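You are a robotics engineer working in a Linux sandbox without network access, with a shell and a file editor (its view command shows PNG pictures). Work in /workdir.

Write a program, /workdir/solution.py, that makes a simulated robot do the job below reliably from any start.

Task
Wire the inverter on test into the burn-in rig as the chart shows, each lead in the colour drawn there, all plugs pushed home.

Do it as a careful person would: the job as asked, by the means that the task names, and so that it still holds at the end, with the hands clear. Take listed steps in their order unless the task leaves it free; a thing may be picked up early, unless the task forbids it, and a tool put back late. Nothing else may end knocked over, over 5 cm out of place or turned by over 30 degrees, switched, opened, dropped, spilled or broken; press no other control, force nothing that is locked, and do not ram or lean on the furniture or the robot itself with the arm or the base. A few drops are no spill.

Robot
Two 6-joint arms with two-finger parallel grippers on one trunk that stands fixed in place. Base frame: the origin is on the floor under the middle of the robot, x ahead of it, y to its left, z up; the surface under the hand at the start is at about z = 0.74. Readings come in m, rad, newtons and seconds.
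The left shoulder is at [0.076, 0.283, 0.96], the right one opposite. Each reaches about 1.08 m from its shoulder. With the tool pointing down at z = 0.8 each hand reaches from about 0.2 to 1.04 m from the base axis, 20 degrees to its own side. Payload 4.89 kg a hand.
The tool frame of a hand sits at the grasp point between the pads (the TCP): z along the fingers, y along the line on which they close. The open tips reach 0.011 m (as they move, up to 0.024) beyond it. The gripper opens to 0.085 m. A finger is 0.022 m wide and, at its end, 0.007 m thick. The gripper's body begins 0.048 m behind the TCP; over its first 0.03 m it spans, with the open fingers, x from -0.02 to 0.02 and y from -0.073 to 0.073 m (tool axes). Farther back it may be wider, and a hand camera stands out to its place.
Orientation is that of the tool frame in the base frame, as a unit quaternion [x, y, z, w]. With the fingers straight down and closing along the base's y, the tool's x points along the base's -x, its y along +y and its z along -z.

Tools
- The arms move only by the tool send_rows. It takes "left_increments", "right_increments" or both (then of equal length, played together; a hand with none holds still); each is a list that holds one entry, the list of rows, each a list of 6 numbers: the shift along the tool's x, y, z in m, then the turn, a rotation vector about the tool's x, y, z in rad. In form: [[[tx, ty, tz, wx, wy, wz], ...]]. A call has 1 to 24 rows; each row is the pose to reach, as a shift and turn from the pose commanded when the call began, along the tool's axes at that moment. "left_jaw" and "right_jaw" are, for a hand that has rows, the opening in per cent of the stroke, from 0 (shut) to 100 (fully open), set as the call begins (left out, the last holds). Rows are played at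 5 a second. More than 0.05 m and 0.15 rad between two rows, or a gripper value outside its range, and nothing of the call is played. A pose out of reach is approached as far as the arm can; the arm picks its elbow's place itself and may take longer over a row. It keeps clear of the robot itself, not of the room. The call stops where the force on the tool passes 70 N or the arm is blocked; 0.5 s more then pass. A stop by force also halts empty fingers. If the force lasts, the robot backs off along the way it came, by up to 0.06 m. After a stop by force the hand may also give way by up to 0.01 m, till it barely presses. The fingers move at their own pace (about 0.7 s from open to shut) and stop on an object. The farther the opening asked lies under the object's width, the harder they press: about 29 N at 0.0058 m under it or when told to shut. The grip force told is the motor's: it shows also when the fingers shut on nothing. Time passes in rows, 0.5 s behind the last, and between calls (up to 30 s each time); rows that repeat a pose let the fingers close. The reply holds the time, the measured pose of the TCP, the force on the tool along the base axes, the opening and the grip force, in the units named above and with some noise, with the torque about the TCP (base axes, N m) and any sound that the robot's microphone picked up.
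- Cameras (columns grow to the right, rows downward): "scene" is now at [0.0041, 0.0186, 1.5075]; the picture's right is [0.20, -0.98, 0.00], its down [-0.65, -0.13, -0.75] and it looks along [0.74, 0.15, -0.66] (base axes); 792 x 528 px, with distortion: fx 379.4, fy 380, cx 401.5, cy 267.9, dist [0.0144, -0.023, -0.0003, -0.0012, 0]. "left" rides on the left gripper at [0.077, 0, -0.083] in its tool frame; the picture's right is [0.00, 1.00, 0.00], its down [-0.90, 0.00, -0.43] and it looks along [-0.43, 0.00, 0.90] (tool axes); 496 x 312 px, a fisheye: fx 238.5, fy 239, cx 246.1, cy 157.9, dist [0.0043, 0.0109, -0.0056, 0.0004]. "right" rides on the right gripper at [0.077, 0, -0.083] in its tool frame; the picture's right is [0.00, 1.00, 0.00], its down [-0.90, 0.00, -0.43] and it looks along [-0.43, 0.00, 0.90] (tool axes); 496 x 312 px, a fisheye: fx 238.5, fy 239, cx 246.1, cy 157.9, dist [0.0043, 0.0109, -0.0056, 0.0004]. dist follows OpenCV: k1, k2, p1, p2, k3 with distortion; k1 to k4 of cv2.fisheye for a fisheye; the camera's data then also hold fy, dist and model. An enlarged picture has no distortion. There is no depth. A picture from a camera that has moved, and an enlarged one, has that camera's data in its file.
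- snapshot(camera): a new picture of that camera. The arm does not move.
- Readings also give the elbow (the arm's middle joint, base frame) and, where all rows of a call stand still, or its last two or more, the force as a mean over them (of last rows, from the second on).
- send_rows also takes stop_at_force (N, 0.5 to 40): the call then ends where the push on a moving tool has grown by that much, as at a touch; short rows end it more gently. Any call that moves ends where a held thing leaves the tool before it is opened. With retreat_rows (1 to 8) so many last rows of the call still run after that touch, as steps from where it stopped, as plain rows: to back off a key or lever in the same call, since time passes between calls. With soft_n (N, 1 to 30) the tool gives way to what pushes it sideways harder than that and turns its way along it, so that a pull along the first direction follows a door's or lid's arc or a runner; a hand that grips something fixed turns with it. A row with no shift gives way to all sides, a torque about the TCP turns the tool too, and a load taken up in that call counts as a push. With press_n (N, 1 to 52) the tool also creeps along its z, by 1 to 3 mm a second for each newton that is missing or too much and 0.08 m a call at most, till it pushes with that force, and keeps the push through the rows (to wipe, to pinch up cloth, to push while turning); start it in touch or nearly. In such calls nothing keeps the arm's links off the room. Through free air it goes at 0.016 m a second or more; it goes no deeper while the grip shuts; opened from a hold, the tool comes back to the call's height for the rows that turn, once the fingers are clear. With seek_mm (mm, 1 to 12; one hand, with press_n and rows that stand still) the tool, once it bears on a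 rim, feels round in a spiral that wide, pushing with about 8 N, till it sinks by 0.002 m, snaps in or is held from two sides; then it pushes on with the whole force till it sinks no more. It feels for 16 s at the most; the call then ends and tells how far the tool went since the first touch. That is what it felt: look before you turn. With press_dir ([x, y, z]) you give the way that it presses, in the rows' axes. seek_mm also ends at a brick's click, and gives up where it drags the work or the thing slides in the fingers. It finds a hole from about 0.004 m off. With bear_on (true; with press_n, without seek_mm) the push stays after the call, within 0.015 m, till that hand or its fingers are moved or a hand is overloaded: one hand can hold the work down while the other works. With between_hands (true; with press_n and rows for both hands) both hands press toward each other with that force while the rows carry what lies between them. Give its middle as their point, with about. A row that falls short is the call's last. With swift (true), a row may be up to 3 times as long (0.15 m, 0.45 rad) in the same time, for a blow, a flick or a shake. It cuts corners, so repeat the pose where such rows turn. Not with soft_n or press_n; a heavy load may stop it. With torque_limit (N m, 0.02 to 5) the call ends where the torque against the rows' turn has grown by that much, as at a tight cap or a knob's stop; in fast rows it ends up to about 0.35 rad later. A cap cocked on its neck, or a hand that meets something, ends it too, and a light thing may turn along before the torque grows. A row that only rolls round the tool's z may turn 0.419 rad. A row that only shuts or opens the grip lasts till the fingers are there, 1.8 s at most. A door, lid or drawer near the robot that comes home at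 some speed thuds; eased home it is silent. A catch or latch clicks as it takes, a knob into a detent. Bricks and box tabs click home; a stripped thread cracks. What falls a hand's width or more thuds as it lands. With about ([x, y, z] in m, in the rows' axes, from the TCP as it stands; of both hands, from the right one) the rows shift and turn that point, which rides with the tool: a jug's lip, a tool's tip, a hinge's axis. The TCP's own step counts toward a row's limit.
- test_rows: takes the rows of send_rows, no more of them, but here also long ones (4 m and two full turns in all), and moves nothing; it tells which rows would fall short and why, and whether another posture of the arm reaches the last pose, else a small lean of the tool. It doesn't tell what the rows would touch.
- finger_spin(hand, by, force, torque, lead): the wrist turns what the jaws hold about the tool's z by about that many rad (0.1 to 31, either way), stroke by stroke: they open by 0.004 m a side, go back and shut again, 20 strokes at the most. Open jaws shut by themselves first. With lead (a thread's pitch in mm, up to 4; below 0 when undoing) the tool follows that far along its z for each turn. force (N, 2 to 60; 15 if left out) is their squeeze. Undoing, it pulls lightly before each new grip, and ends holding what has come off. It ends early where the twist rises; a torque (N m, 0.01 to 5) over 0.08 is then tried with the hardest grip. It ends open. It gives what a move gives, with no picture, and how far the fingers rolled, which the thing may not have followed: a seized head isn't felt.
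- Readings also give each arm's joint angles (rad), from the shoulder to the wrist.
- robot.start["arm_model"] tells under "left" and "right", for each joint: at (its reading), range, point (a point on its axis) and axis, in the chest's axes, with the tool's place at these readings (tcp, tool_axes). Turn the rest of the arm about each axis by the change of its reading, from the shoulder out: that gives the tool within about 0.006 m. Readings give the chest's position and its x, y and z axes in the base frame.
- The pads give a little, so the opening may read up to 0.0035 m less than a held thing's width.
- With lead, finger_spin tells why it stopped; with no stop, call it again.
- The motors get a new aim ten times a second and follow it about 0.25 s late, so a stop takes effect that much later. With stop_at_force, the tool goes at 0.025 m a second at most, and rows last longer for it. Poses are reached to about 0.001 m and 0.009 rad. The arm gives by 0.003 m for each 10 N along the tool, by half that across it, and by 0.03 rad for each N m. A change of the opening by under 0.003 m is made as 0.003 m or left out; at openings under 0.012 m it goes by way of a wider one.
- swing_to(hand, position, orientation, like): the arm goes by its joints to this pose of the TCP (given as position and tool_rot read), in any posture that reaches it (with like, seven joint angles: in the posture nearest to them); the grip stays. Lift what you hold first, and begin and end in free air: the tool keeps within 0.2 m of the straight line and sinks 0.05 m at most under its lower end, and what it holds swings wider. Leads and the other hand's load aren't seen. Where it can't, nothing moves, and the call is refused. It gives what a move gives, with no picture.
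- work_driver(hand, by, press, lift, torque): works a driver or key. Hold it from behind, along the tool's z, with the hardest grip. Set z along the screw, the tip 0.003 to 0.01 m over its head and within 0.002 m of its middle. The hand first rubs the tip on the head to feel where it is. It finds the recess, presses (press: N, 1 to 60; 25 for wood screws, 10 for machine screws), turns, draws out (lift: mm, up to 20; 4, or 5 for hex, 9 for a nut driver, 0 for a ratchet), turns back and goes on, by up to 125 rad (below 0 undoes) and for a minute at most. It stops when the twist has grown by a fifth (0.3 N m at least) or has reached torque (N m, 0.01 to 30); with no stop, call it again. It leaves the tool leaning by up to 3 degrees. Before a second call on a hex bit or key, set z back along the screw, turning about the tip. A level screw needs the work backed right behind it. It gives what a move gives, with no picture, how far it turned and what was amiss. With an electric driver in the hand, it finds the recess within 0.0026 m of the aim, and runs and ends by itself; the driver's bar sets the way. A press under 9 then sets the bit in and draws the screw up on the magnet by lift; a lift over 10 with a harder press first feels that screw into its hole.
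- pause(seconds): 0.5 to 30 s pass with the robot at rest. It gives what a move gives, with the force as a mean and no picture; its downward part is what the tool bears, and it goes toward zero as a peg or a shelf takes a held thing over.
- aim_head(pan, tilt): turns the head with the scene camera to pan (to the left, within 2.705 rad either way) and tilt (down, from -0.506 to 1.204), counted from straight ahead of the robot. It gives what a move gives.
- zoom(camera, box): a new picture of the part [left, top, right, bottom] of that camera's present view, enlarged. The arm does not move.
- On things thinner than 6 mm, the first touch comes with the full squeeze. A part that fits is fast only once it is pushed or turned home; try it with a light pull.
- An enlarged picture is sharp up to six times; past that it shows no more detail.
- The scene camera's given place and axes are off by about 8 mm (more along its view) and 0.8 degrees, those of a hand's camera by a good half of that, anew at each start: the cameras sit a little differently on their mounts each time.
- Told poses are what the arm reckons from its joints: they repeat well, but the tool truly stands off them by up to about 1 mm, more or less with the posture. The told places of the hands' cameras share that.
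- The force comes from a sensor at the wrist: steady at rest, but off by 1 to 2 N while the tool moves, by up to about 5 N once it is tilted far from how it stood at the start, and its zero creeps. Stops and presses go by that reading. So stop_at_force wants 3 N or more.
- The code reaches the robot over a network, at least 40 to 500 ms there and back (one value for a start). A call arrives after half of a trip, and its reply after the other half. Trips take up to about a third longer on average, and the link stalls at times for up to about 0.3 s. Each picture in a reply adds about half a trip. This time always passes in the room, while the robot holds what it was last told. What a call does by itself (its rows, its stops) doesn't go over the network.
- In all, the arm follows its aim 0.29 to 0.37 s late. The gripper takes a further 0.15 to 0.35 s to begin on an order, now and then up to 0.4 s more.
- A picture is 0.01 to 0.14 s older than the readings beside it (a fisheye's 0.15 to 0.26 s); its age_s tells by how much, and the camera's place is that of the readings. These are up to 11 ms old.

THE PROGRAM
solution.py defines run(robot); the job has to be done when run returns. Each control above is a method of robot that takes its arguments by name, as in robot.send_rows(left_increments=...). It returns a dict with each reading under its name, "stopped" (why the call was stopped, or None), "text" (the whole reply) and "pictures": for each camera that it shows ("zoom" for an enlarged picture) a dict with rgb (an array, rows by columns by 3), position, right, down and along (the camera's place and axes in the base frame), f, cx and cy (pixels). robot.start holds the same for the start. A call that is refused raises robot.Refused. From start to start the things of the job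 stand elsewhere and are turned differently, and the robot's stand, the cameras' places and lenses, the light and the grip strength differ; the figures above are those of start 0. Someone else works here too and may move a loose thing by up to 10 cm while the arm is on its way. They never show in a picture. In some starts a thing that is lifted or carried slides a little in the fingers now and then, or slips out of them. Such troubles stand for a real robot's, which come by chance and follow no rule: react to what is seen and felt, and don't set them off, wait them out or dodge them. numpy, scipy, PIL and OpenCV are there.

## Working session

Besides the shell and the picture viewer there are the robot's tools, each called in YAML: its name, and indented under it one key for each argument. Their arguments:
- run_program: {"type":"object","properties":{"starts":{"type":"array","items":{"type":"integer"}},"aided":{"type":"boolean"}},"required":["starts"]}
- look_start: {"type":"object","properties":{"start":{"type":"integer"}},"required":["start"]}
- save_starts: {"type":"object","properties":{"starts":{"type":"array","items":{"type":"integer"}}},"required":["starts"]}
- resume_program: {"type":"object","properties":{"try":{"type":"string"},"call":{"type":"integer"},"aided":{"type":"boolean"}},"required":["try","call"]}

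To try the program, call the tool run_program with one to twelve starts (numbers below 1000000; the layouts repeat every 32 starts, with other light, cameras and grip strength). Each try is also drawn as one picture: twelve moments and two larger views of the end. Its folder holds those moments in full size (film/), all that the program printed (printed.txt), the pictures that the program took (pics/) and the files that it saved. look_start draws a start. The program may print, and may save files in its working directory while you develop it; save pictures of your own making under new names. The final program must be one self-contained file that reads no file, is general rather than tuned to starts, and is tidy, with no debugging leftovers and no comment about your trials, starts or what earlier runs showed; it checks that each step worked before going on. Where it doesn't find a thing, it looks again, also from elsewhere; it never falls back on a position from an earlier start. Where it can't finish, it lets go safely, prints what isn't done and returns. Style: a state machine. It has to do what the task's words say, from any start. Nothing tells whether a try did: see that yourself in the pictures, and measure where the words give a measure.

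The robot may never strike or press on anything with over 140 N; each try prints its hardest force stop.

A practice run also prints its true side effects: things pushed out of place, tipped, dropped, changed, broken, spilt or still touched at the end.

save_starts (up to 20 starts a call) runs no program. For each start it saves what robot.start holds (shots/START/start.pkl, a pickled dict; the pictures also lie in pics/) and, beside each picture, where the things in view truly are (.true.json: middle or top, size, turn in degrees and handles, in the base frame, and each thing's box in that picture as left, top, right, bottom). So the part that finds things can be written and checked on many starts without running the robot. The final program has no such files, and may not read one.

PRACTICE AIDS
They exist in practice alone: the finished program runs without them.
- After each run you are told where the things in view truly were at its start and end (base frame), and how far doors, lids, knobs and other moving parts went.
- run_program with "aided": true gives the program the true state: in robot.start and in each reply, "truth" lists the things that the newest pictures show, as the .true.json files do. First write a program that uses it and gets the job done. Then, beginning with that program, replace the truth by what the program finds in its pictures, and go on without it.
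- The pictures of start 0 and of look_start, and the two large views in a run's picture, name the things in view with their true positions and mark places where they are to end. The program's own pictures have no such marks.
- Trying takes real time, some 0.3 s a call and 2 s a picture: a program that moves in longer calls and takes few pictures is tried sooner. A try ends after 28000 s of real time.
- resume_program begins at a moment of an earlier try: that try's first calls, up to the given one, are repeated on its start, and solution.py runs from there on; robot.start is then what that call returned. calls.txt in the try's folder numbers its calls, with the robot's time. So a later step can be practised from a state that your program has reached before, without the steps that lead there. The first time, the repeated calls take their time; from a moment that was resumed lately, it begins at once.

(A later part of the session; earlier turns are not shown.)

```bash
cd /workdir && cat src/b_vision.py
```

```text
# ---------------------------------------------------------------- pictures

def camera_pose(picture):
    u, _, vt = np.linalg.svd(np.column_stack([picture[k] for k in ("right", "down", "along")]))
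    return Pose(np.array(picture["position"], float), u @ vt)


class View:
    """An enlarged (pinhole) picture, with its camera's place put right by `fix`."""

    def __init__(self, picture, fix):
        self.rgb = picture["rgb"].astype(np.float32)
        self.told = camera_pose(picture)
        self.f, self.centre = picture["f"], np.array([picture["cx"], picture["cy"]])
        dimmest = self.rgb.min(2)
        low, high = np.percentile(dimmest, [82, 97])
        self.white = np.median(self.rgb[(dimmest >= low) & (dimmest <= high)], axis=0) + 1
        self.put_right(fix)

    def put_right(self, fix):
        self.eye = self.told.outer(fix[:3])
        self.axes = self.told.axes @ turned(fix[3:])

    def pixels(self, points):
        local = (points - self.eye) @ self.axes
        return self.centre + self.f * local[..., :2] / np.maximum(local[..., 2:], 1e-3)

    def pixel_size(self, point):
        return np.linalg.norm(point - self.eye) / self.f

    def sample(self, points):
        """White-balanced colours at a grid of points; NaN outside the picture."""
        uv = self.pixels(points).astype(np.float32)
        rgb = cv2.remap(self.rgb, uv[..., 0], uv[..., 1], cv2.INTER_LINEAR,
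                        borderMode=cv2.BORDER_CONSTANT, borderValue=(np.nan,) * 3)
        return rgb / self.white


def colour_shares(rgb, ground=1.0):
    """For each colour of lead, how much (0 to 1) the white-balanced pixels look like it."""
    rgb = np.nan_to_num(rgb, nan=1.0)
    red, green, blue = np.moveaxis(rgb, -1, 0)
    high = rgb.max(-1)
    chroma = high - rgb.min(-1)
    vivid = ramp(chroma / (high + 1e-3), 0.22, 0.42) * ramp(chroma, 0.05, 0.11)
    brownish = ramp((green - blue) / (chroma + 1e-3), 0.10, 0.22)
    return {"red": vivid * (red >= high) * (1 - brownish),
            "brown": vivid * (red >= high) * brownish,
            "blue": vivid * (blue >= high),
            "green": vivid * (green >= high),
            "black": (1 - vivid) * ramp(high / ground, 0.58, 0.38)}


def paleness(rgb):
    """High on the bench and the panels, low on every lead and socket."""
    return np.nan_to_num(1.5 * rgb.min(-1) - 0.5 * rgb.max(-1))


# ---------------------------------------------------------------- the rig

def spokes(rig, count):
    angles = np.linspace(0, 2 * np.pi, count, endpoint=False)
    return np.outer(np.cos(angles), rig.left) + np.outer(np.sin(angles), UP), angles


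def refine_disc(view, rig, centre):
    """The exact middle of the round disc near this point of the panels, or None."""
    ways, angles = spokes(rig, 48)
    basis = np.column_stack([np.cos(angles), np.sin(angles), np.ones(48),
                             np.cos(2 * angles), np.sin(2 * angles)])
    radii = np.arange(0.006, 0.0145, 0.0001)
    tolerance = max(0.0004, 0.6 * view.pixel_size(centre))
    for _ in range(2):
        profile = paleness(view.sample(centre + ways[:, None] * radii[:, None]))
        slope = ndimage.gaussian_filter1d(profile, 4, axis=1, order=1, mode="nearest")
        edge = radii[slope.argmax(1)]
        good = slope.max(1) > 0.5 * np.median(slope.max(1))
        for factor in (3, 1.5, 1):
            if good.sum() < 20:
                return None
            fit = np.linalg.lstsq(basis[good], edge[good], rcond=None)[0]
            good = np.abs(basis @ fit - edge) < factor * tolerance
        centre = centre + fit[0] * rig.left + fit[1] * UP
    return centre if good.sum() >= 40 else None


def find_discs(view, rig, half_height):
    """Coloured discs on a pale ground in the plane of the panels: [(colour, point)]."""
    step = 0.0007
    points = (rig.middle + np.arange(-half_height, half_height, step)[:, None, None] * UP
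              + np.arange(-0.55, 0.55, step)[:, None] * rig.left)
    shade = np.log(np.nan_to_num(view.sample(points)).min(2) + 0.04)
    size = int(1.4 * DISC_RADIUS / step)
    rows, columns = np.mgrid[-size:size + 1, -size:size + 1] * step / DISC_RADIUS
    radius, angle = np.hypot(rows, columns), np.arctan2(rows, columns)
    contrast = np.inf
    for way in np.arange(8) * np.pi / 4:
        sector = np.cos(angle - way) > 0.85
        inner = sector & (radius > 0.45) & (radius < 0.8)
        outer = sector & (radius > 1.13) & (radius < 1.35)
        kernel = outer / outer.sum() - inner / inner.sum()
        contrast = np.minimum(contrast, cv2.filter2D(shade, -1, kernel))
    peaks = (contrast == ndimage.maximum_filter(contrast, 2 * size)) & (contrast > 0.3)
    discs = []
    for point in points[peaks]:
        centre = refine_disc(view, rig, point)
        if centre is not None:
            rings = centre + DISC_RADIUS * np.multiply.outer([0.65, 1.25], spokes(rig, 16)[0])
            inside, outside = np.median(np.nan_to_num(view.sample(rings)), axis=1)
            shares = colour_shares(inside / (outside + 1e-3))
            discs.append((max(shares, key=shares.get), centre))
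    return discs


def match_discs(discs, rig, slack):
    """Which disc is which socket, by their colours and spacing: {socket: point}."""
    sockets, best = rig.sockets, {}
    named = [(i, point) for colour, point in discs for i in range(12) if COLOUR[i] == colour
             and np.linalg.norm(point - sockets[i]) < slack]
    for (i, first), (j, second) in itertools.permutations(named, 2):
        if i >= j:
            continue
        run = (second - first) / (OFFSET[j] - OFFSET[i])
        if np.linalg.norm(run + rig.left) < 0.25:
            match = {k: point for k, point in named
                     if np.linalg.norm(first + run * (OFFSET[k] - OFFSET[i]) - point) < 0.005}
            best = max(best, match, key=len)
    return best


def sight(view, rig, half_height, slack):
    """The view, with the sockets that it shows: (view, {socket: pixel})."""
    match = match_discs(find_discs(view, rig, half_height), rig, slack)
    return view, {socket: view.pixels(point) for socket, point in match.items()}


def find_fingertips(view, tool):
    """Where the shut fingers end in the picture, at the dark seam between their pads."""
    along, across = np.arange(-0.012, 0.006, 0.00005), np.arange(-0.009, 0.009, 0.00005)
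    points = tool.outer(FINGERTIP_MARK + along[:, None, None] * [0, 0, 1] + across[:, None] * [0, 1, 0])
    rgb = np.nan_to_num(view.sample(points))
    seam = ndimage.gaussian_filter1d(rgb[along < -0.006].mean((0, 2)), 14, order=2)
    column = np.where(np.abs(across) < 0.004, seam, -np.inf).argmax()
    flanks = rgb[:, np.abs(np.abs(across - across[column]) - 0.003) < 0.0015]
    edges = np.linalg.norm(ndimage.gaussian_filter(flanks, (4, 4, 0), order=(1, 0, 0)), axis=2)
    row = np.where(along > -0.005, np.sqrt(edges).mean(1), 0).argmax()
    return view.pixels(points[row, column])


def adjust(sightings, rig, rig_doubt, marks=()):
    """Fits the rig's place and the camera's mounting error to [(view, {socket: pixel})].

    `marks` are further points whose place is known: [(view, point, pixel)].
    Returns the rig, the error, and the typical misfit in pixels.
    """
    doubt = np.concatenate([rig_doubt, MOUNT_DOUBT])

    def unpack(x):
        change = x * doubt
        return Rig(rig.middle + change[:3], rig.yaw + change[3]), change[4:]

    def misfit(x):
        trial, fix = unpack(x)
        sockets = [(view, trial.sockets[list(seen)], list(seen.values())) for view, seen in sightings]
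        errors = []
        for view, points, pixels in [*sockets, *marks]:
            view.put_right(fix)
            errors.append(np.ravel(view.pixels(points) - pixels))
        return np.concatenate(errors)

    x = least_squares(lambda x: np.concatenate([misfit(x) / 0.4, x]), np.zeros(10)).x
    return *unpack(x), np.sqrt(np.mean(misfit(x) ** 2))


def find_hole(view, rig, guess):
    """The middle of the pale ring round a socket's hole near `guess`, or None.

    Of the points on the line of sight it gives the nearest to `guess`.
    """
    step, half = 0.0001, 85
    span = np.arange(-half, half + 1) * step
    points = guess + span[:, None, None] * UP + span[:, None] * rig.left
    shade = np.log(np.nan_to_num(view.sample(points)).min(2) + 0.04)
    rows, columns = np.mgrid[-42:43, -42:43] * step
    off_ring, angle = np.hypot(rows, columns) - RING_RADIUS, np.arctan2(rows, columns)
    ridges = []
    for way in np.arange(8) * np.pi / 4:
        sector = np.cos(angle - way) > 0.92
        bands = [sector & (np.abs(off_ring - at) < 0.0002) for at in (0, -0.0008, 0.0008)]
        ring, inside, outside = (cv2.filter2D(shade, -1, band / band.sum()) for band in bands)
        ridges.append(ring - np.maximum(inside, outside))
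    score = np.sort(ridges, axis=0)[:6].mean(0)[42:-42, 42:-42]
    best = np.unravel_index(score.argmax(), score.shape)
    if score[best] < 0.12:
        return None
    ray = unit(points[42:-42, 42:-42][best] - view.eye)
    return view.eye + ray * (ray @ (guess - view.eye))


# ---------------------------------------------------------------- plugs

def outline(plug, eye, held=False):
    """Points on the outline of a plug's coloured part as seen from `eye`.

    Returns the points, their outward normals and their places along the plug.  The flanks
    of a held plug's body are left out, since the fingers touch them.
    """
    to_eye = eye - plug.middle
    near = unit(to_eye - (to_eye @ plug.axis) * plug.axis)
    side = np.cross(plug.axis, near)
    facing = -np.sign(to_eye @ plug.axis + 1e-9)
    flare = (NECK_RADIUS - TAIL_RADIUS) / (SHOULDER - TAIL)
    taper = (RIM_RADIUS - BODY_RADIUS) / (FACE - TAIL)
    flanks = [(s, TAIL_RADIUS + flare * (s - TAIL), flare) for s in np.linspace(-0.027, -0.023, 6)]
    if not held:
        flanks += [(s, BODY_RADIUS + taper * (s - TAIL), taper) for s in np.linspace(-0.016, 0.011, 12)]
    rims = ([(FACE, RIM_RADIUS, a, 1) for a in np.linspace(0.45, 1.15, 7)]
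            + [(SHOULDER, RIM_RADIUS, a, -1) for a in (0.85, 1.0)]
            + [(TAIL, TAIL_RADIUS, a, -1) for a in (1.0, 1.15)])
    rows = []
    for out in (side, -side):
        for along, radius, slope in flanks:
            lean = -slope * facing * abs(to_eye @ plug.axis) / (to_eye @ near)
            lean = np.clip(radius / (to_eye @ near) - lean, -0.9, 0.9)
            spoke = out * np.sqrt(1 - lean ** 2) + near * lean
            rows.append((plug.at(along) + radius * spoke, plug.axis + slope * spoke, out, along))
        for along, radius, angle, end in rims:
            bulge = near * facing * end
            spoke = out * np.sin(angle) + bulge * np.cos(angle)
            tangent = out * np.cos(angle) - bulge * np.sin(angle)
            rows.append((plug.at(along) + radius * spoke, tangent, out + end * plug.axis, along))
    points, tangents, outward, along = (np.array(column) for column in zip(*rows))
    normals = unit(np.cross(points - eye, tangents))
    return points, normals * np.sign(np.sum(normals * outward, 1))[:, None], along


def edge_merit(colour, inside, outside):
    """How much (0 to 1) pairs of pixels look like a plug of this colour against paler ground."""
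    ground = np.nan_to_num(outside.min(-1)) + 1e-3
    own = colour_shares(inside, 1.5 * ground)[colour]
    return (ramp(own, 0.2, 0.6) * ramp(paleness(outside) - paleness(inside), 0.05, 0.10)
            * np.isfinite(inside[..., 0]))


def plug_edges(view, plug, reach, held):
    """Where the picture shows the plug's outline: points, normals and outward offsets."""
    points, normals, _ = outline(plug, view.eye, held)
    pixel = view.pixel_size(plug.middle)
    step = max(pixel / 2, 0.00005)
    band = round(max(2.5 * pixel, 0.0005 if held else 0.001) / step)
    count = int(reach / step) + band + 1
    offsets = np.arange(-count, count + 1) * step
    rgb = view.sample(points[:, None] + offsets[:, None] * normals[:, None])
    pale = paleness(rgb)
    slope = ndimage.gaussian_filter1d(pale, max(pixel / step, 1.5), axis=1, order=1, mode="nearest")
    merit = slope * edge_merit(plug.colour, np.roll(rgb, band, 1), np.roll(rgb, -band, 1))
    merit[:, :band + 1] = merit[:, -band - 1:] = 0
    index, rows = merit.argmax(1), np.arange(len(points))
    before, peak, after = (slope[rows, index + k] for k in (-1, 0, 1))
    found = (merit[rows, index] > 0) & (peak >= before) & (peak >= after)
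    nudge = 0.5 * (before - after) / np.minimum(before - 2 * peak + after, -1e-9)
    return points[found], normals[found], (offsets[index] + nudge * step)[found]


def fit_plug(views, plug, doubt, reach=0.003, held=False):
    """Fits a plug to its outline in the views.  Returns it and the share of outline that agrees.

    `doubt` tells how far it may lie from where it is given: along, sideways, upward,
    in yaw and in pitch.  Blur and gloss swell or shrink the outline, so the widths of the
    body and of the strain relief are fitted too.
    """
    side = unit(np.cross(UP, plug.axis))
    frame = np.array([plug.axis, side, np.cross(plug.axis, side)])
    noise = 0.00005 + 0.3 * np.mean([view.pixel_size(plug.middle) for view in views])
    doubt, change, fitted = np.append(doubt, [0.0002, 0.0004]), np.zeros(7), plug
    for scale in (1, 1, 0.6, 0.4, 0.25, 0.15, 0.1):
        window = max(reach * scale, 5 * noise)
        edges = [plug_edges(view, fitted, window, held) for view in views]
        points, normals, offsets = (np.concatenate(part) for part in zip(*edges))
        arms = np.cross(points - fitted.middle, normals)
        relief = (points - fitted.middle) @ fitted.axis < SHOULDER - 0.002
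        slopes = np.column_stack([normals @ frame.T, arms @ frame[2], -arms @ frame[1], ~relief, relief])
        offsets, step = offsets - slopes[:, 5:] @ change[5:], np.zeros(7)
        for _ in range(4):
            weight = 1 / (1 + ((offsets - slopes @ step) / (0.4 * window)) ** 2) ** 2 / (2 * noise) ** 2
            step = np.linalg.solve(slopes.T * weight @ slopes + np.diag(doubt ** -2),
                                   slopes.T * weight @ offsets - change / doubt ** 2)
        change += step
        fitted = Plug(plug.colour, plug.middle + change[:3] @ frame,
                      unit(plug.axis + np.tan(change[3:5]) @ frame[1:]))
    agreeing = np.abs(offsets - slopes @ step) < 2.5 * noise
    return fitted, agreeing.sum() / (len(views) * len(outline(plug, views[0].eye, held)[0]))


def search_held_plug(view, plug):
    """The least slide between the fingers that lays the plug's outline on the picture's."""
    side = unit(np.cross(UP, plug.axis))
    up = np.cross(plug.axis, side)
    across = unit(np.cross(side, plug.middle - view.eye))
    slides = np.linspace(-0.012, 0.012, 81)
    best, best_score = plug, -np.inf
    for pitch, aside in itertools.product(np.linspace(-0.6, 0.6, 49), (0, -0.0004, 0.0004)):
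        axis = unit(plug.axis + np.tan(pitch) * up)
        trial = Plug(plug.colour, plug.at(WAIST) - WAIST * axis + aside * side, axis)
        points, normals, _ = outline(trial, view.eye, held=True)
        points = points + np.outer(slides, across)[:, None]
        inside, outside = (view.sample(points + gap * normals) for gap in (-0.0004, 0.0004))
        score = edge_merit(plug.colour, inside, outside).sum(1) - 200 * np.abs(slides) - 4 * abs(pitch)
        if score.max() > best_score:
            best_score = score.max()
            best = Plug(plug.colour, trial.middle + slides[score.argmax()] * across, axis)
    return best


def find_held_plug(view, expected):
    """The held plug, also if it has slid in the fingers, and the share of outline that agrees."""
    plug, agreement = fit_plug([view], expected, [0.0007, 0.0005, 0.0005, 0.015, 0.025], 0.0015, held=True)
    slid, better = fit_plug([view], search_held_plug(view, expected),
                            [0.0007, 0.0005, 0.0005, 0.015, 0.05], 0.001, held=True)
    print("held", (1e3 * (plug.at(TIP) - expected.at(TIP))).round(1), plug.axis[1:].round(3), round(agreement, 2), "| slid", (1e3 * (slid.at(TIP) - expected.at(TIP))).round(1), slid.axis[1:].round(3), round(better, 2))  # dev
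    return (slid, better) if better > agreement + 0.08 else (plug, agreement)


class Plan:
    """A map of the leads in a box of the bench, from views that were taken from one place."""

    def __init__(self, views, rig, low, high, step):
        self.rig, self.low, self.step, self.eye = rig, np.array(low[:2]), step, views[0].eye
        self.level = rig.bench + BODY_RADIUS
        x, y = np.meshgrid(*(np.arange(a, b, step) for a, b in zip(low[:2], high[:2])), indexing="ij")
        self.points = np.stack([x, y, np.full_like(x, self.level)], -1)
        rgb = views[0].sample(self.points)
        for view in views[1:]:
            rgb = np.where(np.isnan(rgb), view.sample(self.points), rgb)
        size = int(0.04 / step) | 1
        smooth = cv2.blur(np.nan_to_num(rgb, nan=1.0).min(2), (3, 3))
        ground = cv2.morphologyEx(smooth, cv2.MORPH_CLOSE, np.ones((size, size), np.uint8))
        self.shares = colour_shares(rgb, ground + 1e-3)
        depth = rig.depth(self.points)
        for colour in ("black", "green"):
            self.shares[colour] *= (ground > 0.35) & (depth > -BENCH_DEPTH)
        self.bench = (depth < -0.005) & (depth > -BENCH_DEPTH)
        self.taken = np.maximum(np.minimum(sum(self.shares.values()), 1), np.isnan(rgb[..., 0]))

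    def flattened(self, points):
        """Where points show on the map."""
        return self.eye + (points - self.eye) * (self.level - self.eye[2]) / (points - self.eye)[..., 2:]

    def read(self, layer, points, outside=0.0):
        index = np.rint((points[..., :2] - self.low) / self.step).astype(int)
        within = np.all((index >= 0) & (index < layer.shape), -1)
        index = np.where(within[..., None], index, 0)
        return np.where(within, layer[index[..., 0], index[..., 1]], outside)

    def add_pins(self, plugs):
        """Marks the bare pins as taken, since their metal looks like the bench."""
        for plug in plugs:
            self.taken[self.near(plug.at(np.linspace(FACE, TIP, 9)), 0.0025)] = 1

    def near(self, points, distance):
        """The cells of the map within this distance of the points."""
        gaps = cKDTree(points[:, :2]).query(self.points[..., :2], distance_upper_bound=distance)[0]
        return np.isfinite(gaps)

    def others(self, colour):
        return np.minimum(sum(self.shares[other] for other in COLOURS if other != colour), 1)

    def plugs(self, colour):
        """The loose plugs of one colour, the clearest first."""
        own = self.shares[colour] * self.bench
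        other = self.others(colour) * self.bench
        width = int(0.008 / self.step) | 1
        thick = cv2.blur(own, (width, width)) > 0.6
        labels, count = ndimage.label(thick)
        stride = max(round(0.0015 / self.step), 1)
        found = []
        for label in range(1, count + 1):
            blob = labels == label
            if blob.sum() * self.step ** 2 > 3e-5:
                blob = ndimage.binary_dilation(blob, iterations=2 * stride)
                spots = self.points[::stride, ::stride][blob[::stride, ::stride]][:3000]
                found += self._match(colour, spots, own + 0.6 * other, own)
        kept = []
        for _, plug in sorted(found, key=lambda item: -item[0]):
            gaps = [np.linalg.norm(plug.at(np.linspace(-0.014, 0.008, 5))[:, None]
                                   - rival.at(np.linspace(SHOULDER, FACE, 9)), axis=2).min()
                    for rival in kept]
            if min(gaps, default=1) > 0.007:
                kept.append(plug)
        return kept

    def _match(self, colour, spots, covered, own):
        """Tries a plug's shape at these spots in every direction: [(score, plug)]."""
        centre, found = spots.mean(0), []
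        for yaw in np.arange(72) * np.pi / 36:
            plug = Plug(colour, centre, heading(yaw))
            points, normals, along = outline(plug, self.eye)
            body = (along > SHOULDER) & (along < FACE)

            def mean(layer, probes):
                return self.read(layer, spots[:, None] + self.flattened(probes) - centre).mean(1)

            core = np.vstack([(points - 0.0018 * normals)[body | (along == FACE)],
                              plug.at(np.linspace(-0.014, 0.009, 8))])
            filled, truly = mean(np.minimum(covered, 1), core), mean(own, core)
            score = (filled - 0.4 * mean(own, (points + 0.003 * normals)[body])
                     + 0.25 * (mean(covered, plug.at(np.linspace(-0.034, -0.021, 6))) - 1)
                     - 0.25 * mean(own, np.vstack([(points + 0.003 * normals)[along == FACE],
                                                   plug.at(np.linspace(0.021, 0.030, 10))]))
                     - 0.25 * mean(own, (points + 0.0028 * normals)[along < SHOULDER]))
            score = np.where((truly > 0.55) & (score > 0.6), score, 0)
            for _ in range(3):
                best = score.argmax()
                if score[best] > 0:
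                    found.append((score[best], Plug(colour, spots[best], plug.axis)))
                score[np.linalg.norm(spots - spots[best], axis=1) < 0.01] = 0
        return found

    def follow(self, plug, length):
        """Follows the cable from a plug's tail, by a beam search that favours gentle bends.

        Returns, for each 5 mm of the way, the surviving (paths, headings, scores).
        """
        own = self.shares[plug.colour]
        width = int(0.003 / self.step) | 1
        merit = cv2.blur(np.maximum(own, 0.5 * self.others(plug.colour)), (width, width)) - 0.7
        start, behind = self.flattened(plug.at(np.array([TAIL, TAIL - 0.01])))
        yaws = np.full(5, np.arctan2(*(behind - start)[1::-1]))
        paths = (start + np.outer(np.linspace(-0.003, 0.003, 5), heading(yaws[0] + np.pi / 2)))[:, None]
        scores, stages = np.zeros(5), []
        bends = np.array([0, -0.1, 0.1, -0.22, 0.22, -0.4, 0.4, -0.65, 0.65])
        for _ in range(round(length / 0.005)):
            yaw = (yaws[:, None] + bends).ravel()
            parent = np.repeat(np.arange(len(yaws)), len(bends))
            end = paths[parent, -1] + 0.005 * heading(yaw)
            score = (scores[parent] + self.read(merit, end, -0.2) - 1.5 * np.tile(bends, len(yaws)) ** 2
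                     + self.read(merit, end - 0.0025 * heading(yaw), -0.2))
            order = np.argsort(-score)
            cells = np.rint(np.column_stack([end[order, :2] / 0.0015, yaw[order] / 0.15])).astype(int)
            keep = order[np.sort(np.unique(cells, axis=0, return_index=True)[1])[:400]]
            paths = np.concatenate([paths[parent[keep]], end[keep, None]], 1)
            yaws, scores = yaw[keep], score[keep]
            stages.append((paths, yaws, scores))
        return stages

    def links(self, plug, ends):
        """How well the cable from `plug` leads to each of the plugs `ends`."""
        best = np.full(len(ends), -100.0)
        for paths, yaws, scores in self.follow(plug, CABLE_LENGTH + 0.07):
            stretch = (0.005 * (paths.shape[1] - 1) - CABLE_LENGTH) / 0.03
            for i, end in enumerate(ends):
                tail, middle = self.flattened(end.at(np.array([TAIL, 0.0])))
                miss = np.linalg.norm(paths[:, -1] - tail, axis=1) / 0.006
                skew = wrapped(yaws - np.arctan2(*(middle - tail)[1::-1])) / 0.5
                best[i] = max(best[i], np.max(scores - miss ** 2 - skew ** 2 - stretch ** 2))
        return best
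```

```bash
cd /workdir && ls runs/016_start6 runs/016_start6/film; grep -n -v "drive\|^\[\|hover\|touch\|held \|enter \|links\|filled\|==\|inspect" runs/016_start[4567]/log.txt | cut -c1-250; grep -n -A14 "not quite" runs/016_start6/log.txt | cut -c1-200;  grep -n -B26 "not quite" runs/016_start6/log.txt | cut -c1-200
```

```text
runs/016_start6:
cal.npz
calls.txt
film
film.png
log.txt
pics
printed.txt
solution.py

runs/016_start6/film:
00_0s.png
01_17s.png
02_53s.png
03_88s.png
04_137s.png
05_178s.png
06_253s.png
07_315s.png
08_438s.png
09_540s.png
10_707s.png
11_760s.png
runs/016_start4/log.txt:4:Rig(middle=([ 0.7815, -0.049 ,  0.7815]), yaw=-0.0017) [-0.0035  0.0066  0.0199 -0.0002  0.0019 -0.004 ] 0.1837
runs/016_start4/log.txt:6:Rig(middle=([ 0.7834, -0.0484,  0.781 ]), yaw=0.0004) [ 0.002  -0.0012 -0.0012  0.0053  0.0016 -0.0022] 0.1554
runs/016_start4/log.txt:155:   loose brown [(([ 0.646, -0.168]), -1, 0.79), (([ 0.642, -0.259]), -18, 0.59)]
runs/016_start4/log.txt:184:carried [-0.1 -4.3  0.1] 0.0122
runs/016_start4/log.txt:245:load L: no room to grip the plug, drawing it clear
runs/016_start4/log.txt:246:shift plan 2.69 Grip(point=([ 0.5903, -0.2356,  0.745 ]), yaw=-0.6898, tilt=0.0, opening=0.018) Grip(point=([ 0.5703, -0.1556,  0.745 ]), yaw=0.0804, tilt=0.0, opening=0.018)
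runs/016_start4/log.txt:248:cable 0.0029
runs/016_start4/log.txt:249:drawn [-0.0002  0.0002  0.0025] [ 0.4 -1.4  0.2] 0.0029 False
runs/016_start4/log.txt:273:   seated 9 -0.0155 0.0005
runs/016_start4/log.txt:277:All six leads are in.
runs/016_start5/log.txt:4:Rig(middle=([0.8838, 0.0515, 0.7819]), yaw=0.0006) [-0.0027  0.0015  0.0113  0.0072  0.0137 -0.0002] 0.2078
runs/016_start5/log.txt:6:Rig(middle=([0.8832, 0.0506, 0.7815]), yaw=-0.0019) [ 0.0009 -0.0047  0.0007  0.0043  0.0037  0.0047] 0.1404
runs/016_start5/log.txt:19:carried [-0.2  0.1  0.4] 0.0
runs/016_start5/log.txt:20:load EARTH: the plug slipped out of the fingers
runs/016_start5/log.txt:66:   seated 5 -0.0225 0.0004
runs/016_start5/log.txt:87:   seated 5 -0.0225 0.0004
runs/016_start5/log.txt:89:   loose black [(([0.762, 0.241]), -15, 0.93), (([0.762, 0.354]), 169, 0.21)]
runs/016_start5/log.txt:130:   seated 5 -0.0225 0.0004
runs/016_start5/log.txt:152:   seated 5 -0.0225 0.0004
runs/016_start5/log.txt:174:   seated 5 -0.0225 0.0005
runs/016_start5/log.txt:216:   seated 5 -0.0225 0.0004
runs/016_start5/log.txt:237:   seated 5 -0.0225 0.0004
runs/016_start5/log.txt:244:inverter L: no room to grip the plug, drawing it clear
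runs/016_start5/log.txt:245:shift plan 1.21 Grip(point=([ 0.7013, -0.0529,  0.7455]), yaw=-0.0648, tilt=0.0, opening=0.018) Grip(point=([ 0.7313, -0.0129,  0.7455]), yaw=-0.0269, tilt=0.0, opening=0.018)
runs/016_start5/log.txt:247:cable 0.0027
runs/016_start5/log.txt:248:drawn [-0.0005 -0.0003  0.0029] [ 0.1 -0.6 -0.7] 0.0027 False
runs/016_start5/log.txt:251:   seated 7 -0.0225 -0.0
runs/016_start5/log.txt:272:   seated 5 -0.0225 0.0004
runs/016_start5/log.txt:279:load L: no room to grip the plug, drawing it clear
runs/016_start5/log.txt:280:shift plan 1.79 Grip(point=([ 0.711 , -0.0651,  0.7455]), yaw=-0.4243, tilt=0.0, opening=0.018) Grip(point=([ 0.711 , -0.0151,  0.7455]), yaw=-0.1020, tilt=0.0, opening=0.018)
runs/016_start5/log.txt:282:cable 0.0027
runs/016_start5/log.txt:283:drawn [-0.0003 -0.0002  0.0023] [ 0.  -0.8 -0.7] 0.0027 False
runs/016_start5/log.txt:286:   seated 5 -0.0225 0.0005
runs/016_start5/log.txt:308:   seated 5 -0.0225 0.0005
runs/016_start5/log.txt:312:All six leads are in.
runs/016_start6/log.txt:4:Rig(middle=([0.8333, 0.0001, 0.7807]), yaw=-0.0017) [-0.0021  0.      0.005  -0.0013  0.0031 -0.0017] 0.1961
runs/016_start6/log.txt:6:Rig(middle=([0.8321, 0.0015, 0.7826]), yaw=0.0028) [ 0.001   0.0058 -0.0021  0.0001  0.0031 -0.0027] 0.1387
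runs/016_start6/log.txt:15:inverter N: no room to grip the plug, drawing it clear
runs/016_start6/log.txt:16:shift plan 3.28 Grip(point=([ 0.7593, -0.051 ,  0.7466]), yaw=-0.4306, tilt=0.0, opening=0.018) Grip(point=([ 0.6893, -0.151 ,  0.7466]), yaw=-0.4306, tilt=0.0, opening=0.018)
runs/016_start6/log.txt:18:cable 0.0029
runs/016_start6/log.txt:19:drawn [0.0242 0.0321 0.0114] [-1.3 -0.1  2.6] 0.0029 True
runs/016_start6/log.txt:131:ammeter IN: no room to grip the plug, drawing it clear
runs/016_start6/log.txt:132:shift plan 2.62 Grip(point=([0.6704, 0.2312, 0.7447]), yaw=-0.0346, tilt=0.0, opening=0.018) Grip(point=([0.6104, 0.2612, 0.7447]), yaw=-0.0346, tilt=0.0, opening=0.018)
runs/016_start6/log.txt:134:cable 0.0024
runs/016_start6/log.txt:135:drawn [ 0.     -0.0003  0.002 ] [ 0.9 -0.2  0.4] 0.0024 False
runs/016_start6/log.txt:185:inverter L: no room to grip the plug, drawing it clear
runs/016_start6/log.txt:186:shift plan 2.22 Grip(point=([ 0.6461, -0.1084,  0.7466]), yaw=0.8104, tilt=0.0, opening=0.018) Grip(point=([ 0.6461, -0.1784,  0.7466]), yaw=0.6779, tilt=0.0, opening=0.018)
runs/016_start6/log.txt:188:cable 0.002
runs/016_start6/log.txt:189:drawn [0.0002 0.0002 0.0022] [1.6 0.3 1.7] 0.002 False
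runs/016_start6/log.txt:257:inverter N: the plug is not quite home
runs/016_start6/log.txt:259:relief 0.0068
runs/016_start6/log.txt:313:All six leads are in.
runs/016_start7/log.txt:4:Rig(middle=([0.782 , 0.0015, 0.7827]), yaw=5.4533e-06) [-0.0042  0.003  -0.0058 -0.0015  0.008   0.0103] 0.1457
runs/016_start7/log.txt:6:Rig(middle=([0.7838, 0.0007, 0.7811]), yaw=-0.0007) [-0.0001  0.0015 -0.003  -0.0015 -0.0065  0.0038] 0.1381
runs/016_start7/log.txt:73:   loose red [(([0.702, 0.367]), -3, 1.0), (([0.69 , 0.311]), -9, 0.64)]
runs/016_start7/log.txt:258:All six leads are in.
257:inverter N: the plug is not quite home
258-[press_home call 350 zoom 89 t 643.9 real 1228]
259-relief 0.0068
260-   drive [ 0.1 -0.5 -1.6] [-7.6  0.3 -3.5] 0.0068 False
261-   drive [-0.1 -0.2 -1.4] [-16.6  -1.2  -4.3] 0.0068 False
262-   drive [-0.2  0.4 -1.4] [-25.6  -1.6  -4.4] 0.0068 False
263-   drive [-0.1  0.3 -1.3] [-33.8  -1.5  -4.9] 0.0068 False
264-   drive [ 1.5  0.3 -1.3] [-37.6  -2.   -4.5] 0.0073 False
265-   drive [ 3.   0.2 -1.6] [-41.4  -2.3  -3.5] 0.0077 False
266-   drive [ 3.5  0.1 -2.1] [-49.9  -2.   -3.6] 0.0077 False
267-[let_go call 361 zoom 89 t 662.8 real 1259]
268-[survey call 363 zoom 89 t 666.7 real 1263]
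269-filled {0: 0.5, 1: 0.2, 2: 0.4, 3: 1.1, 4: 0.5, 5: 0.5, 6: 0.3, 7: 1.9, 9: 0.2, 10: 0.5}
270-[choose call 367 zoom 92 t 671.0 real 1272]
271-== 11 right [ 0.6805 -0.3436  0.7456] -20 [(0.2, 8), (0.2, 11)]
231-[let_go call 315 zoom 80 t 581.4 real 1120]
232-[survey call 317 zoom 80 t 585.4 real 1125]
233-filled {0: 0.4, 1: 0.3, 2: 0.5, 3: 1.5, 4: 0.5, 5: 1.2, 6: 0.4, 9: 0.4, 10: 0.1}
234-[choose call 321 zoom 83 t 589.1 real 1134]
235-== 7 right [ 0.781  -0.1419  0.7456] 24 [(-3.6, 7), (1.2, 8), (1.2, 11)]
236-[inspect call 321 zoom 83 t 589.1 real 1134]
237-inspect [ 0.7811 -0.1411  0.7466] Grip(point=([ 0.7728, -0.1447,  0.7466]), yaw=0.4134, tilt=0.25, opening=0.022) 0.0
238-[grasp call 324 zoom 84 t 596.6 real 1141]
239-hover [-0.0002  0.0001  0.0006] -0.0 0.84 raised [-0.0003  0.0001  0.0008] -0.003 0.85
240-touch [ 0.0007 -0.     -0.0006] True
241-[carry call 329 zoom 85 t 606.8 real 1152]
242-[aim call 330 zoom 85 t 610.3 real 1167]
243-held [-0.6  0.  -0.6] [ 0.007 -0.004] 1.0 | slid [-0.6  0.  -0.7] [ 0.006 -0.005] 1.0
244-[enter call 332 zoom 86 t 611.5 real 1170]
245-enter 0.0082 [-5.4 -0.3  0.4] False
246-[push call 336 zoom 86 t 619.2 real 1192]
247-   drive [ 1.6 -0.3 -0.4] [-9.3 -0.7  0.4] 0.0121 False
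248-   drive [ 2.4  0.  -0.2] [-15.4  -1.5   0.5] 0.0121 False
249-   drive [ 5.8 -0.2 -0.3] [-15.7  -1.5  -1. ] 0.0121 False
250-   drive [ 7.5 -0.  -0.2] [-17.6  -1.2  -1.5] 0.0121 True
251-   drive [ 7.7  0.1 -0.2] [-23.8  -1.7  -1.1] 0.0121 True
252-[let_go call 343 zoom 86 t 629.4 real 1208]
253-[survey call 345 zoom 86 t 633.4 real 1214]
254-filled {0: 0.4, 1: 0.2, 2: 0.5, 3: 1.6, 4: 0.5, 5: 0.6, 6: 0.4, 7: 2.7, 9: 0.3, 10: 0.3}
255-[choose call 349 zoom 89 t 637.7 real 1223]
256-[reach_back call 349 zoom 89 t 637.7 real 1223]
257:inverter N: the plug is not quite home
```

View /workdir/runs/016_start6/film.png

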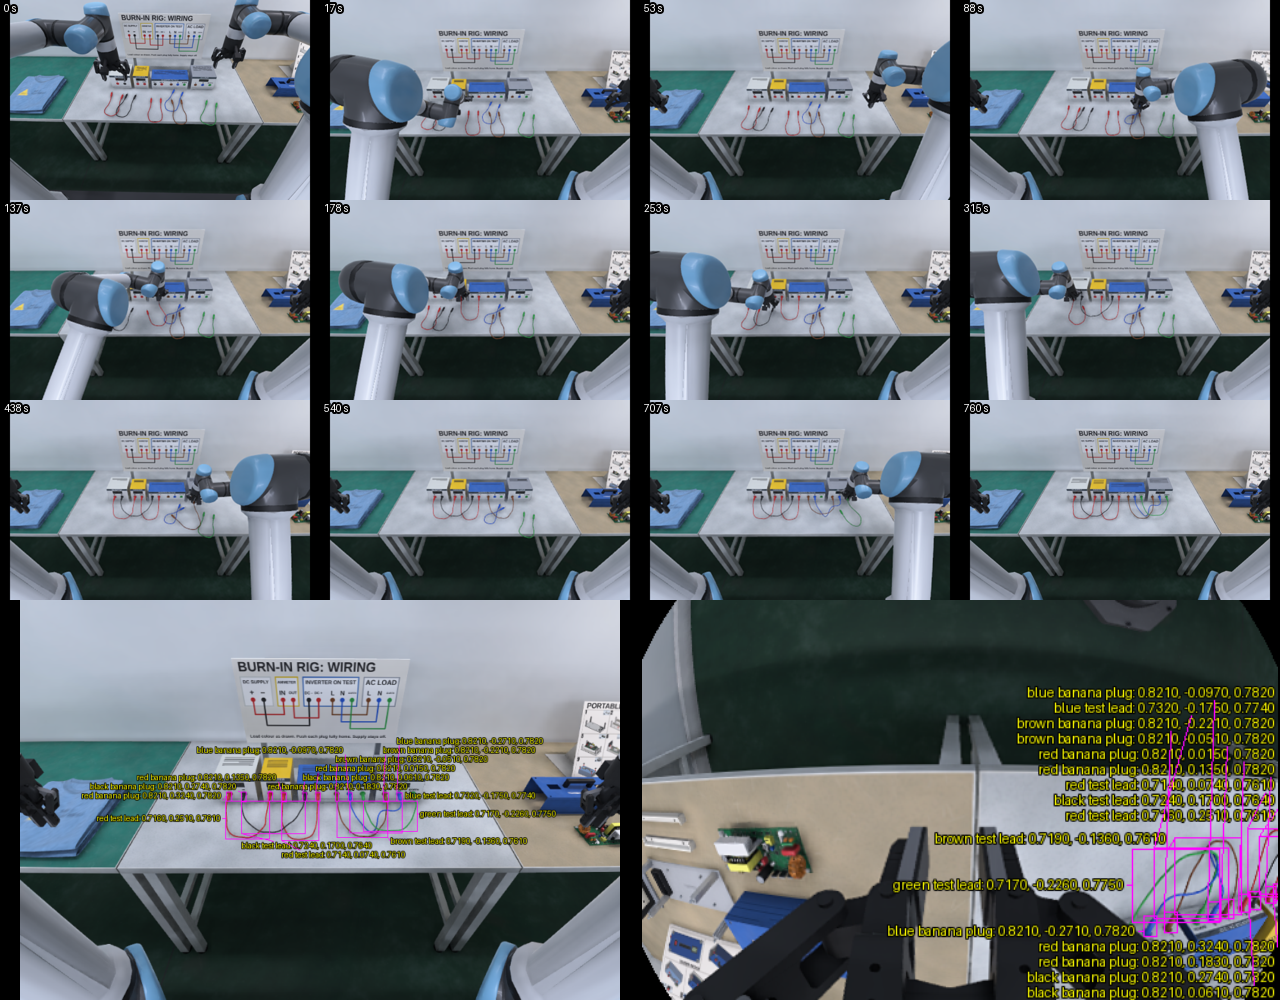

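```bash
cd /workdir && cat off.py zs.py; tail -32 runs/016_start6/log.txt | cut -c1-200; cat runs/016_start6/printed.txt
```

```text
from core import *
import core, glob, json, pickle, time, re
from PIL import Image
np.set_printoptions(precision=4,suppress=True,linewidth=200)
def rd(run): return glob.glob(f'/workdir/runs/{run:03d}_*' if isinstance(run,int) else '/workdir/runs/%03d_start%d'%run)[0]
def zf(run,k): return sorted(glob.glob(rd(run)+'/pics/*_zoom.png'))[k]
def zp(run,k): return pic(run,zf(run,k).split('/')[-1][:-4])
def pic(run,name):
    f=f'{rd(run)}/pics/{name}' if isinstance(name,str) else f'{rd(run)}/pics/{name:03d}_zoom'
    p=json.load(open(f+'.json')); p['rgb']=np.array(Image.open(f+'.png').convert('RGB')); return p
def cal(run):
    c=np.load(rd(run)+'/cal.npz'); R=lambda a:Rig(a[:3],float(a[3]))
    return R(c['rig']),c['scene'],[R(a) for a in c['rigs']],c['fixes']
def draw(view,plug=None,reach=0.0008,scale=1,marks=(),held=False,im=None):
    if im is None: im=cv2.resize(view.rgb.astype(np.uint8),None,fx=scale,fy=scale,interpolation=cv2.INTER_CUBIC)
    def px(P): return np.rint((view.pixels(P)+0.5)*scale-0.5).astype(int)
    if plug is not None:
        P,N,_=outline(plug,view.eye,held)
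        for q in px(P): cv2.circle(im,tuple(q),1,(255,255,0),-1)
        P,N,o=plug_edges(view,plug,reach,held)
        for q in px(P+N*o[:,None]): cv2.circle(im,tuple(q),3,(0,255,255),1)
        cv2.drawMarker(im,tuple(px(plug.at(TIP))),(255,0,255),0,10,1)
    for m in marks:
        if m is not None: cv2.drawMarker(im,tuple(px(m)),(0,255,0),0,6,1)
    return im
def show(ims,W=1600,out='/workdir/v/a.png'):
    x=y=h=0;pos=[]
    for i in ims:
        if x+i.shape[1]>W and x>0:x=0;y+=h;h=0
        pos.append((x,y));x+=i.shape[1];h=max(h,i.shape[0])
    o=np.zeros((y+h,max(p[0]+i.shape[1] for p,i in zip(pos,ims)),3),np.uint8)
    for (x,y),i in zip(pos,ims): o[y:y+i.shape[0],x:x+i.shape[1]]=i
    Image.fromarray(o).save(out)
import sys
from off import *
run=tuple(map(int,sys.argv[1].split(':'))); sc=float(sys.argv[2]); ims=[]
for k in sys.argv[3:]:
    im=np.array(Image.open(zf(run,int(k))).convert('RGB')); im=cv2.resize(im,None,fx=sc,fy=sc,interpolation=cv2.INTER_AREA)
    cv2.putText(im,k,(3,14),0,0.5,(255,255,0),1); ims.append(im)
show(ims)
[push call 380 zoom 95 t 696.8 real 1315]
   drive [ 2.1 -0.1  0.3] [-10.3  -0.6  -1.2] 0.0121 False
   drive [ 2.9 -0.3  0.3] [-14.4  -1.1  -0.5] 0.0121 False
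   drive [ 5.7 -0.2 -0.2] [-16.8  -0.8   0. ] 0.0121 False
   drive [ 8.2 -0.1 -0.1] [-18.5  -1.1   0.4] 0.0121 True
   drive [ 8.2 -0.1 -0.1] [-21.6  -1.4   0.9] 0.0121 True
[let_go call 387 zoom 95 t 707.0 real 1336]
[survey call 389 zoom 95 t 710.9 real 1342]
filled {0: 0.5, 1: 0.2, 2: 0.5, 3: 1.1, 4: 0.5, 5: 0.6, 6: 0.3, 7: 0.2, 9: 0.4, 10: 0.6, 11: 0.4}
[choose call 393 zoom 98 t 714.4 real 1349]
== 8 right [ 0.7227 -0.2685  0.7456] 15 [(-3.8, 8)]
[inspect call 393 zoom 98 t 714.4 real 1349]
inspect [ 0.7226 -0.2674  0.7465] Grip(point=([ 0.714 , -0.2697,  0.7465]), yaw=0.2636, tilt=0.25, opening=0.022) 0.0
[grasp call 396 zoom 99 t 720.7 real 1356]
hover [-0.0001  0.0001 -0.    ] 0.001 0.9 raised [-0.0001  0.0001 -0.0001] 0.006 0.9
touch [-0.0004 -0.     -0.0005] True
[carry call 401 zoom 100 t 730.6 real 1365]
[aim call 402 zoom 100 t 734.5 real 1380]
held [-0.1  0.4 -0.2] [ 0.006 -0.005] 1.0 | slid [-0.2  0.4 -0.2] [ 0.006 -0.006] 1.0
[enter call 404 zoom 101 t 735.7 real 1383]
enter 0.0087 [-3.1 -1.2  0.3] False
[push call 408 zoom 101 t 743.3 real 1404]
   drive [ 1.5  0.  -0. ] [-7.1 -1.1  1. ] 0.0117 False
   drive [ 2.5 -0.1  0.3] [-11.3   0.2   0.4] 0.0117 False
   drive [ 6.2 -0.3 -0.1] [-10.4   0.    0.1] 0.0117 True
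   drive [ 7.  -0.1 -0.4] [-13.1   0.2  -1.5] 0.0117 True
[let_go call 413 zoom 101 t 750.4 real 1419]
[survey call 415 zoom 101 t 754.4 real 1422]
filled {0: 0.5, 1: 0.3, 2: 0.4, 3: 1.2, 4: 0.4, 5: 0.6, 6: 0.3, 7: 1.6, 8: 0.7, 9: 0.2, 10: 0.5, 11: 0.5}
[choose call 419 zoom 104 t 758.5 real 1431]
[finish call 419 zoom 104 t 758.5 real 1431]
All six leads are in.
45 70.0 inverter N: no room to grip the plug, drawing it clear
188 342.2 ammeter IN: no room to grip the plug, drawing it clear
256 469.1 inverter L: no room to grip the plug, drawing it clear
349 637.7 inverter N: the plug is not quite home
419 758.5 All six leads are in.
gaps [0.5, 0.3, 0.4, 1.2, 0.4, 0.6, 0.3, 1.6, 0.7, 0.2, 0.5, 0.5] real 1431
```

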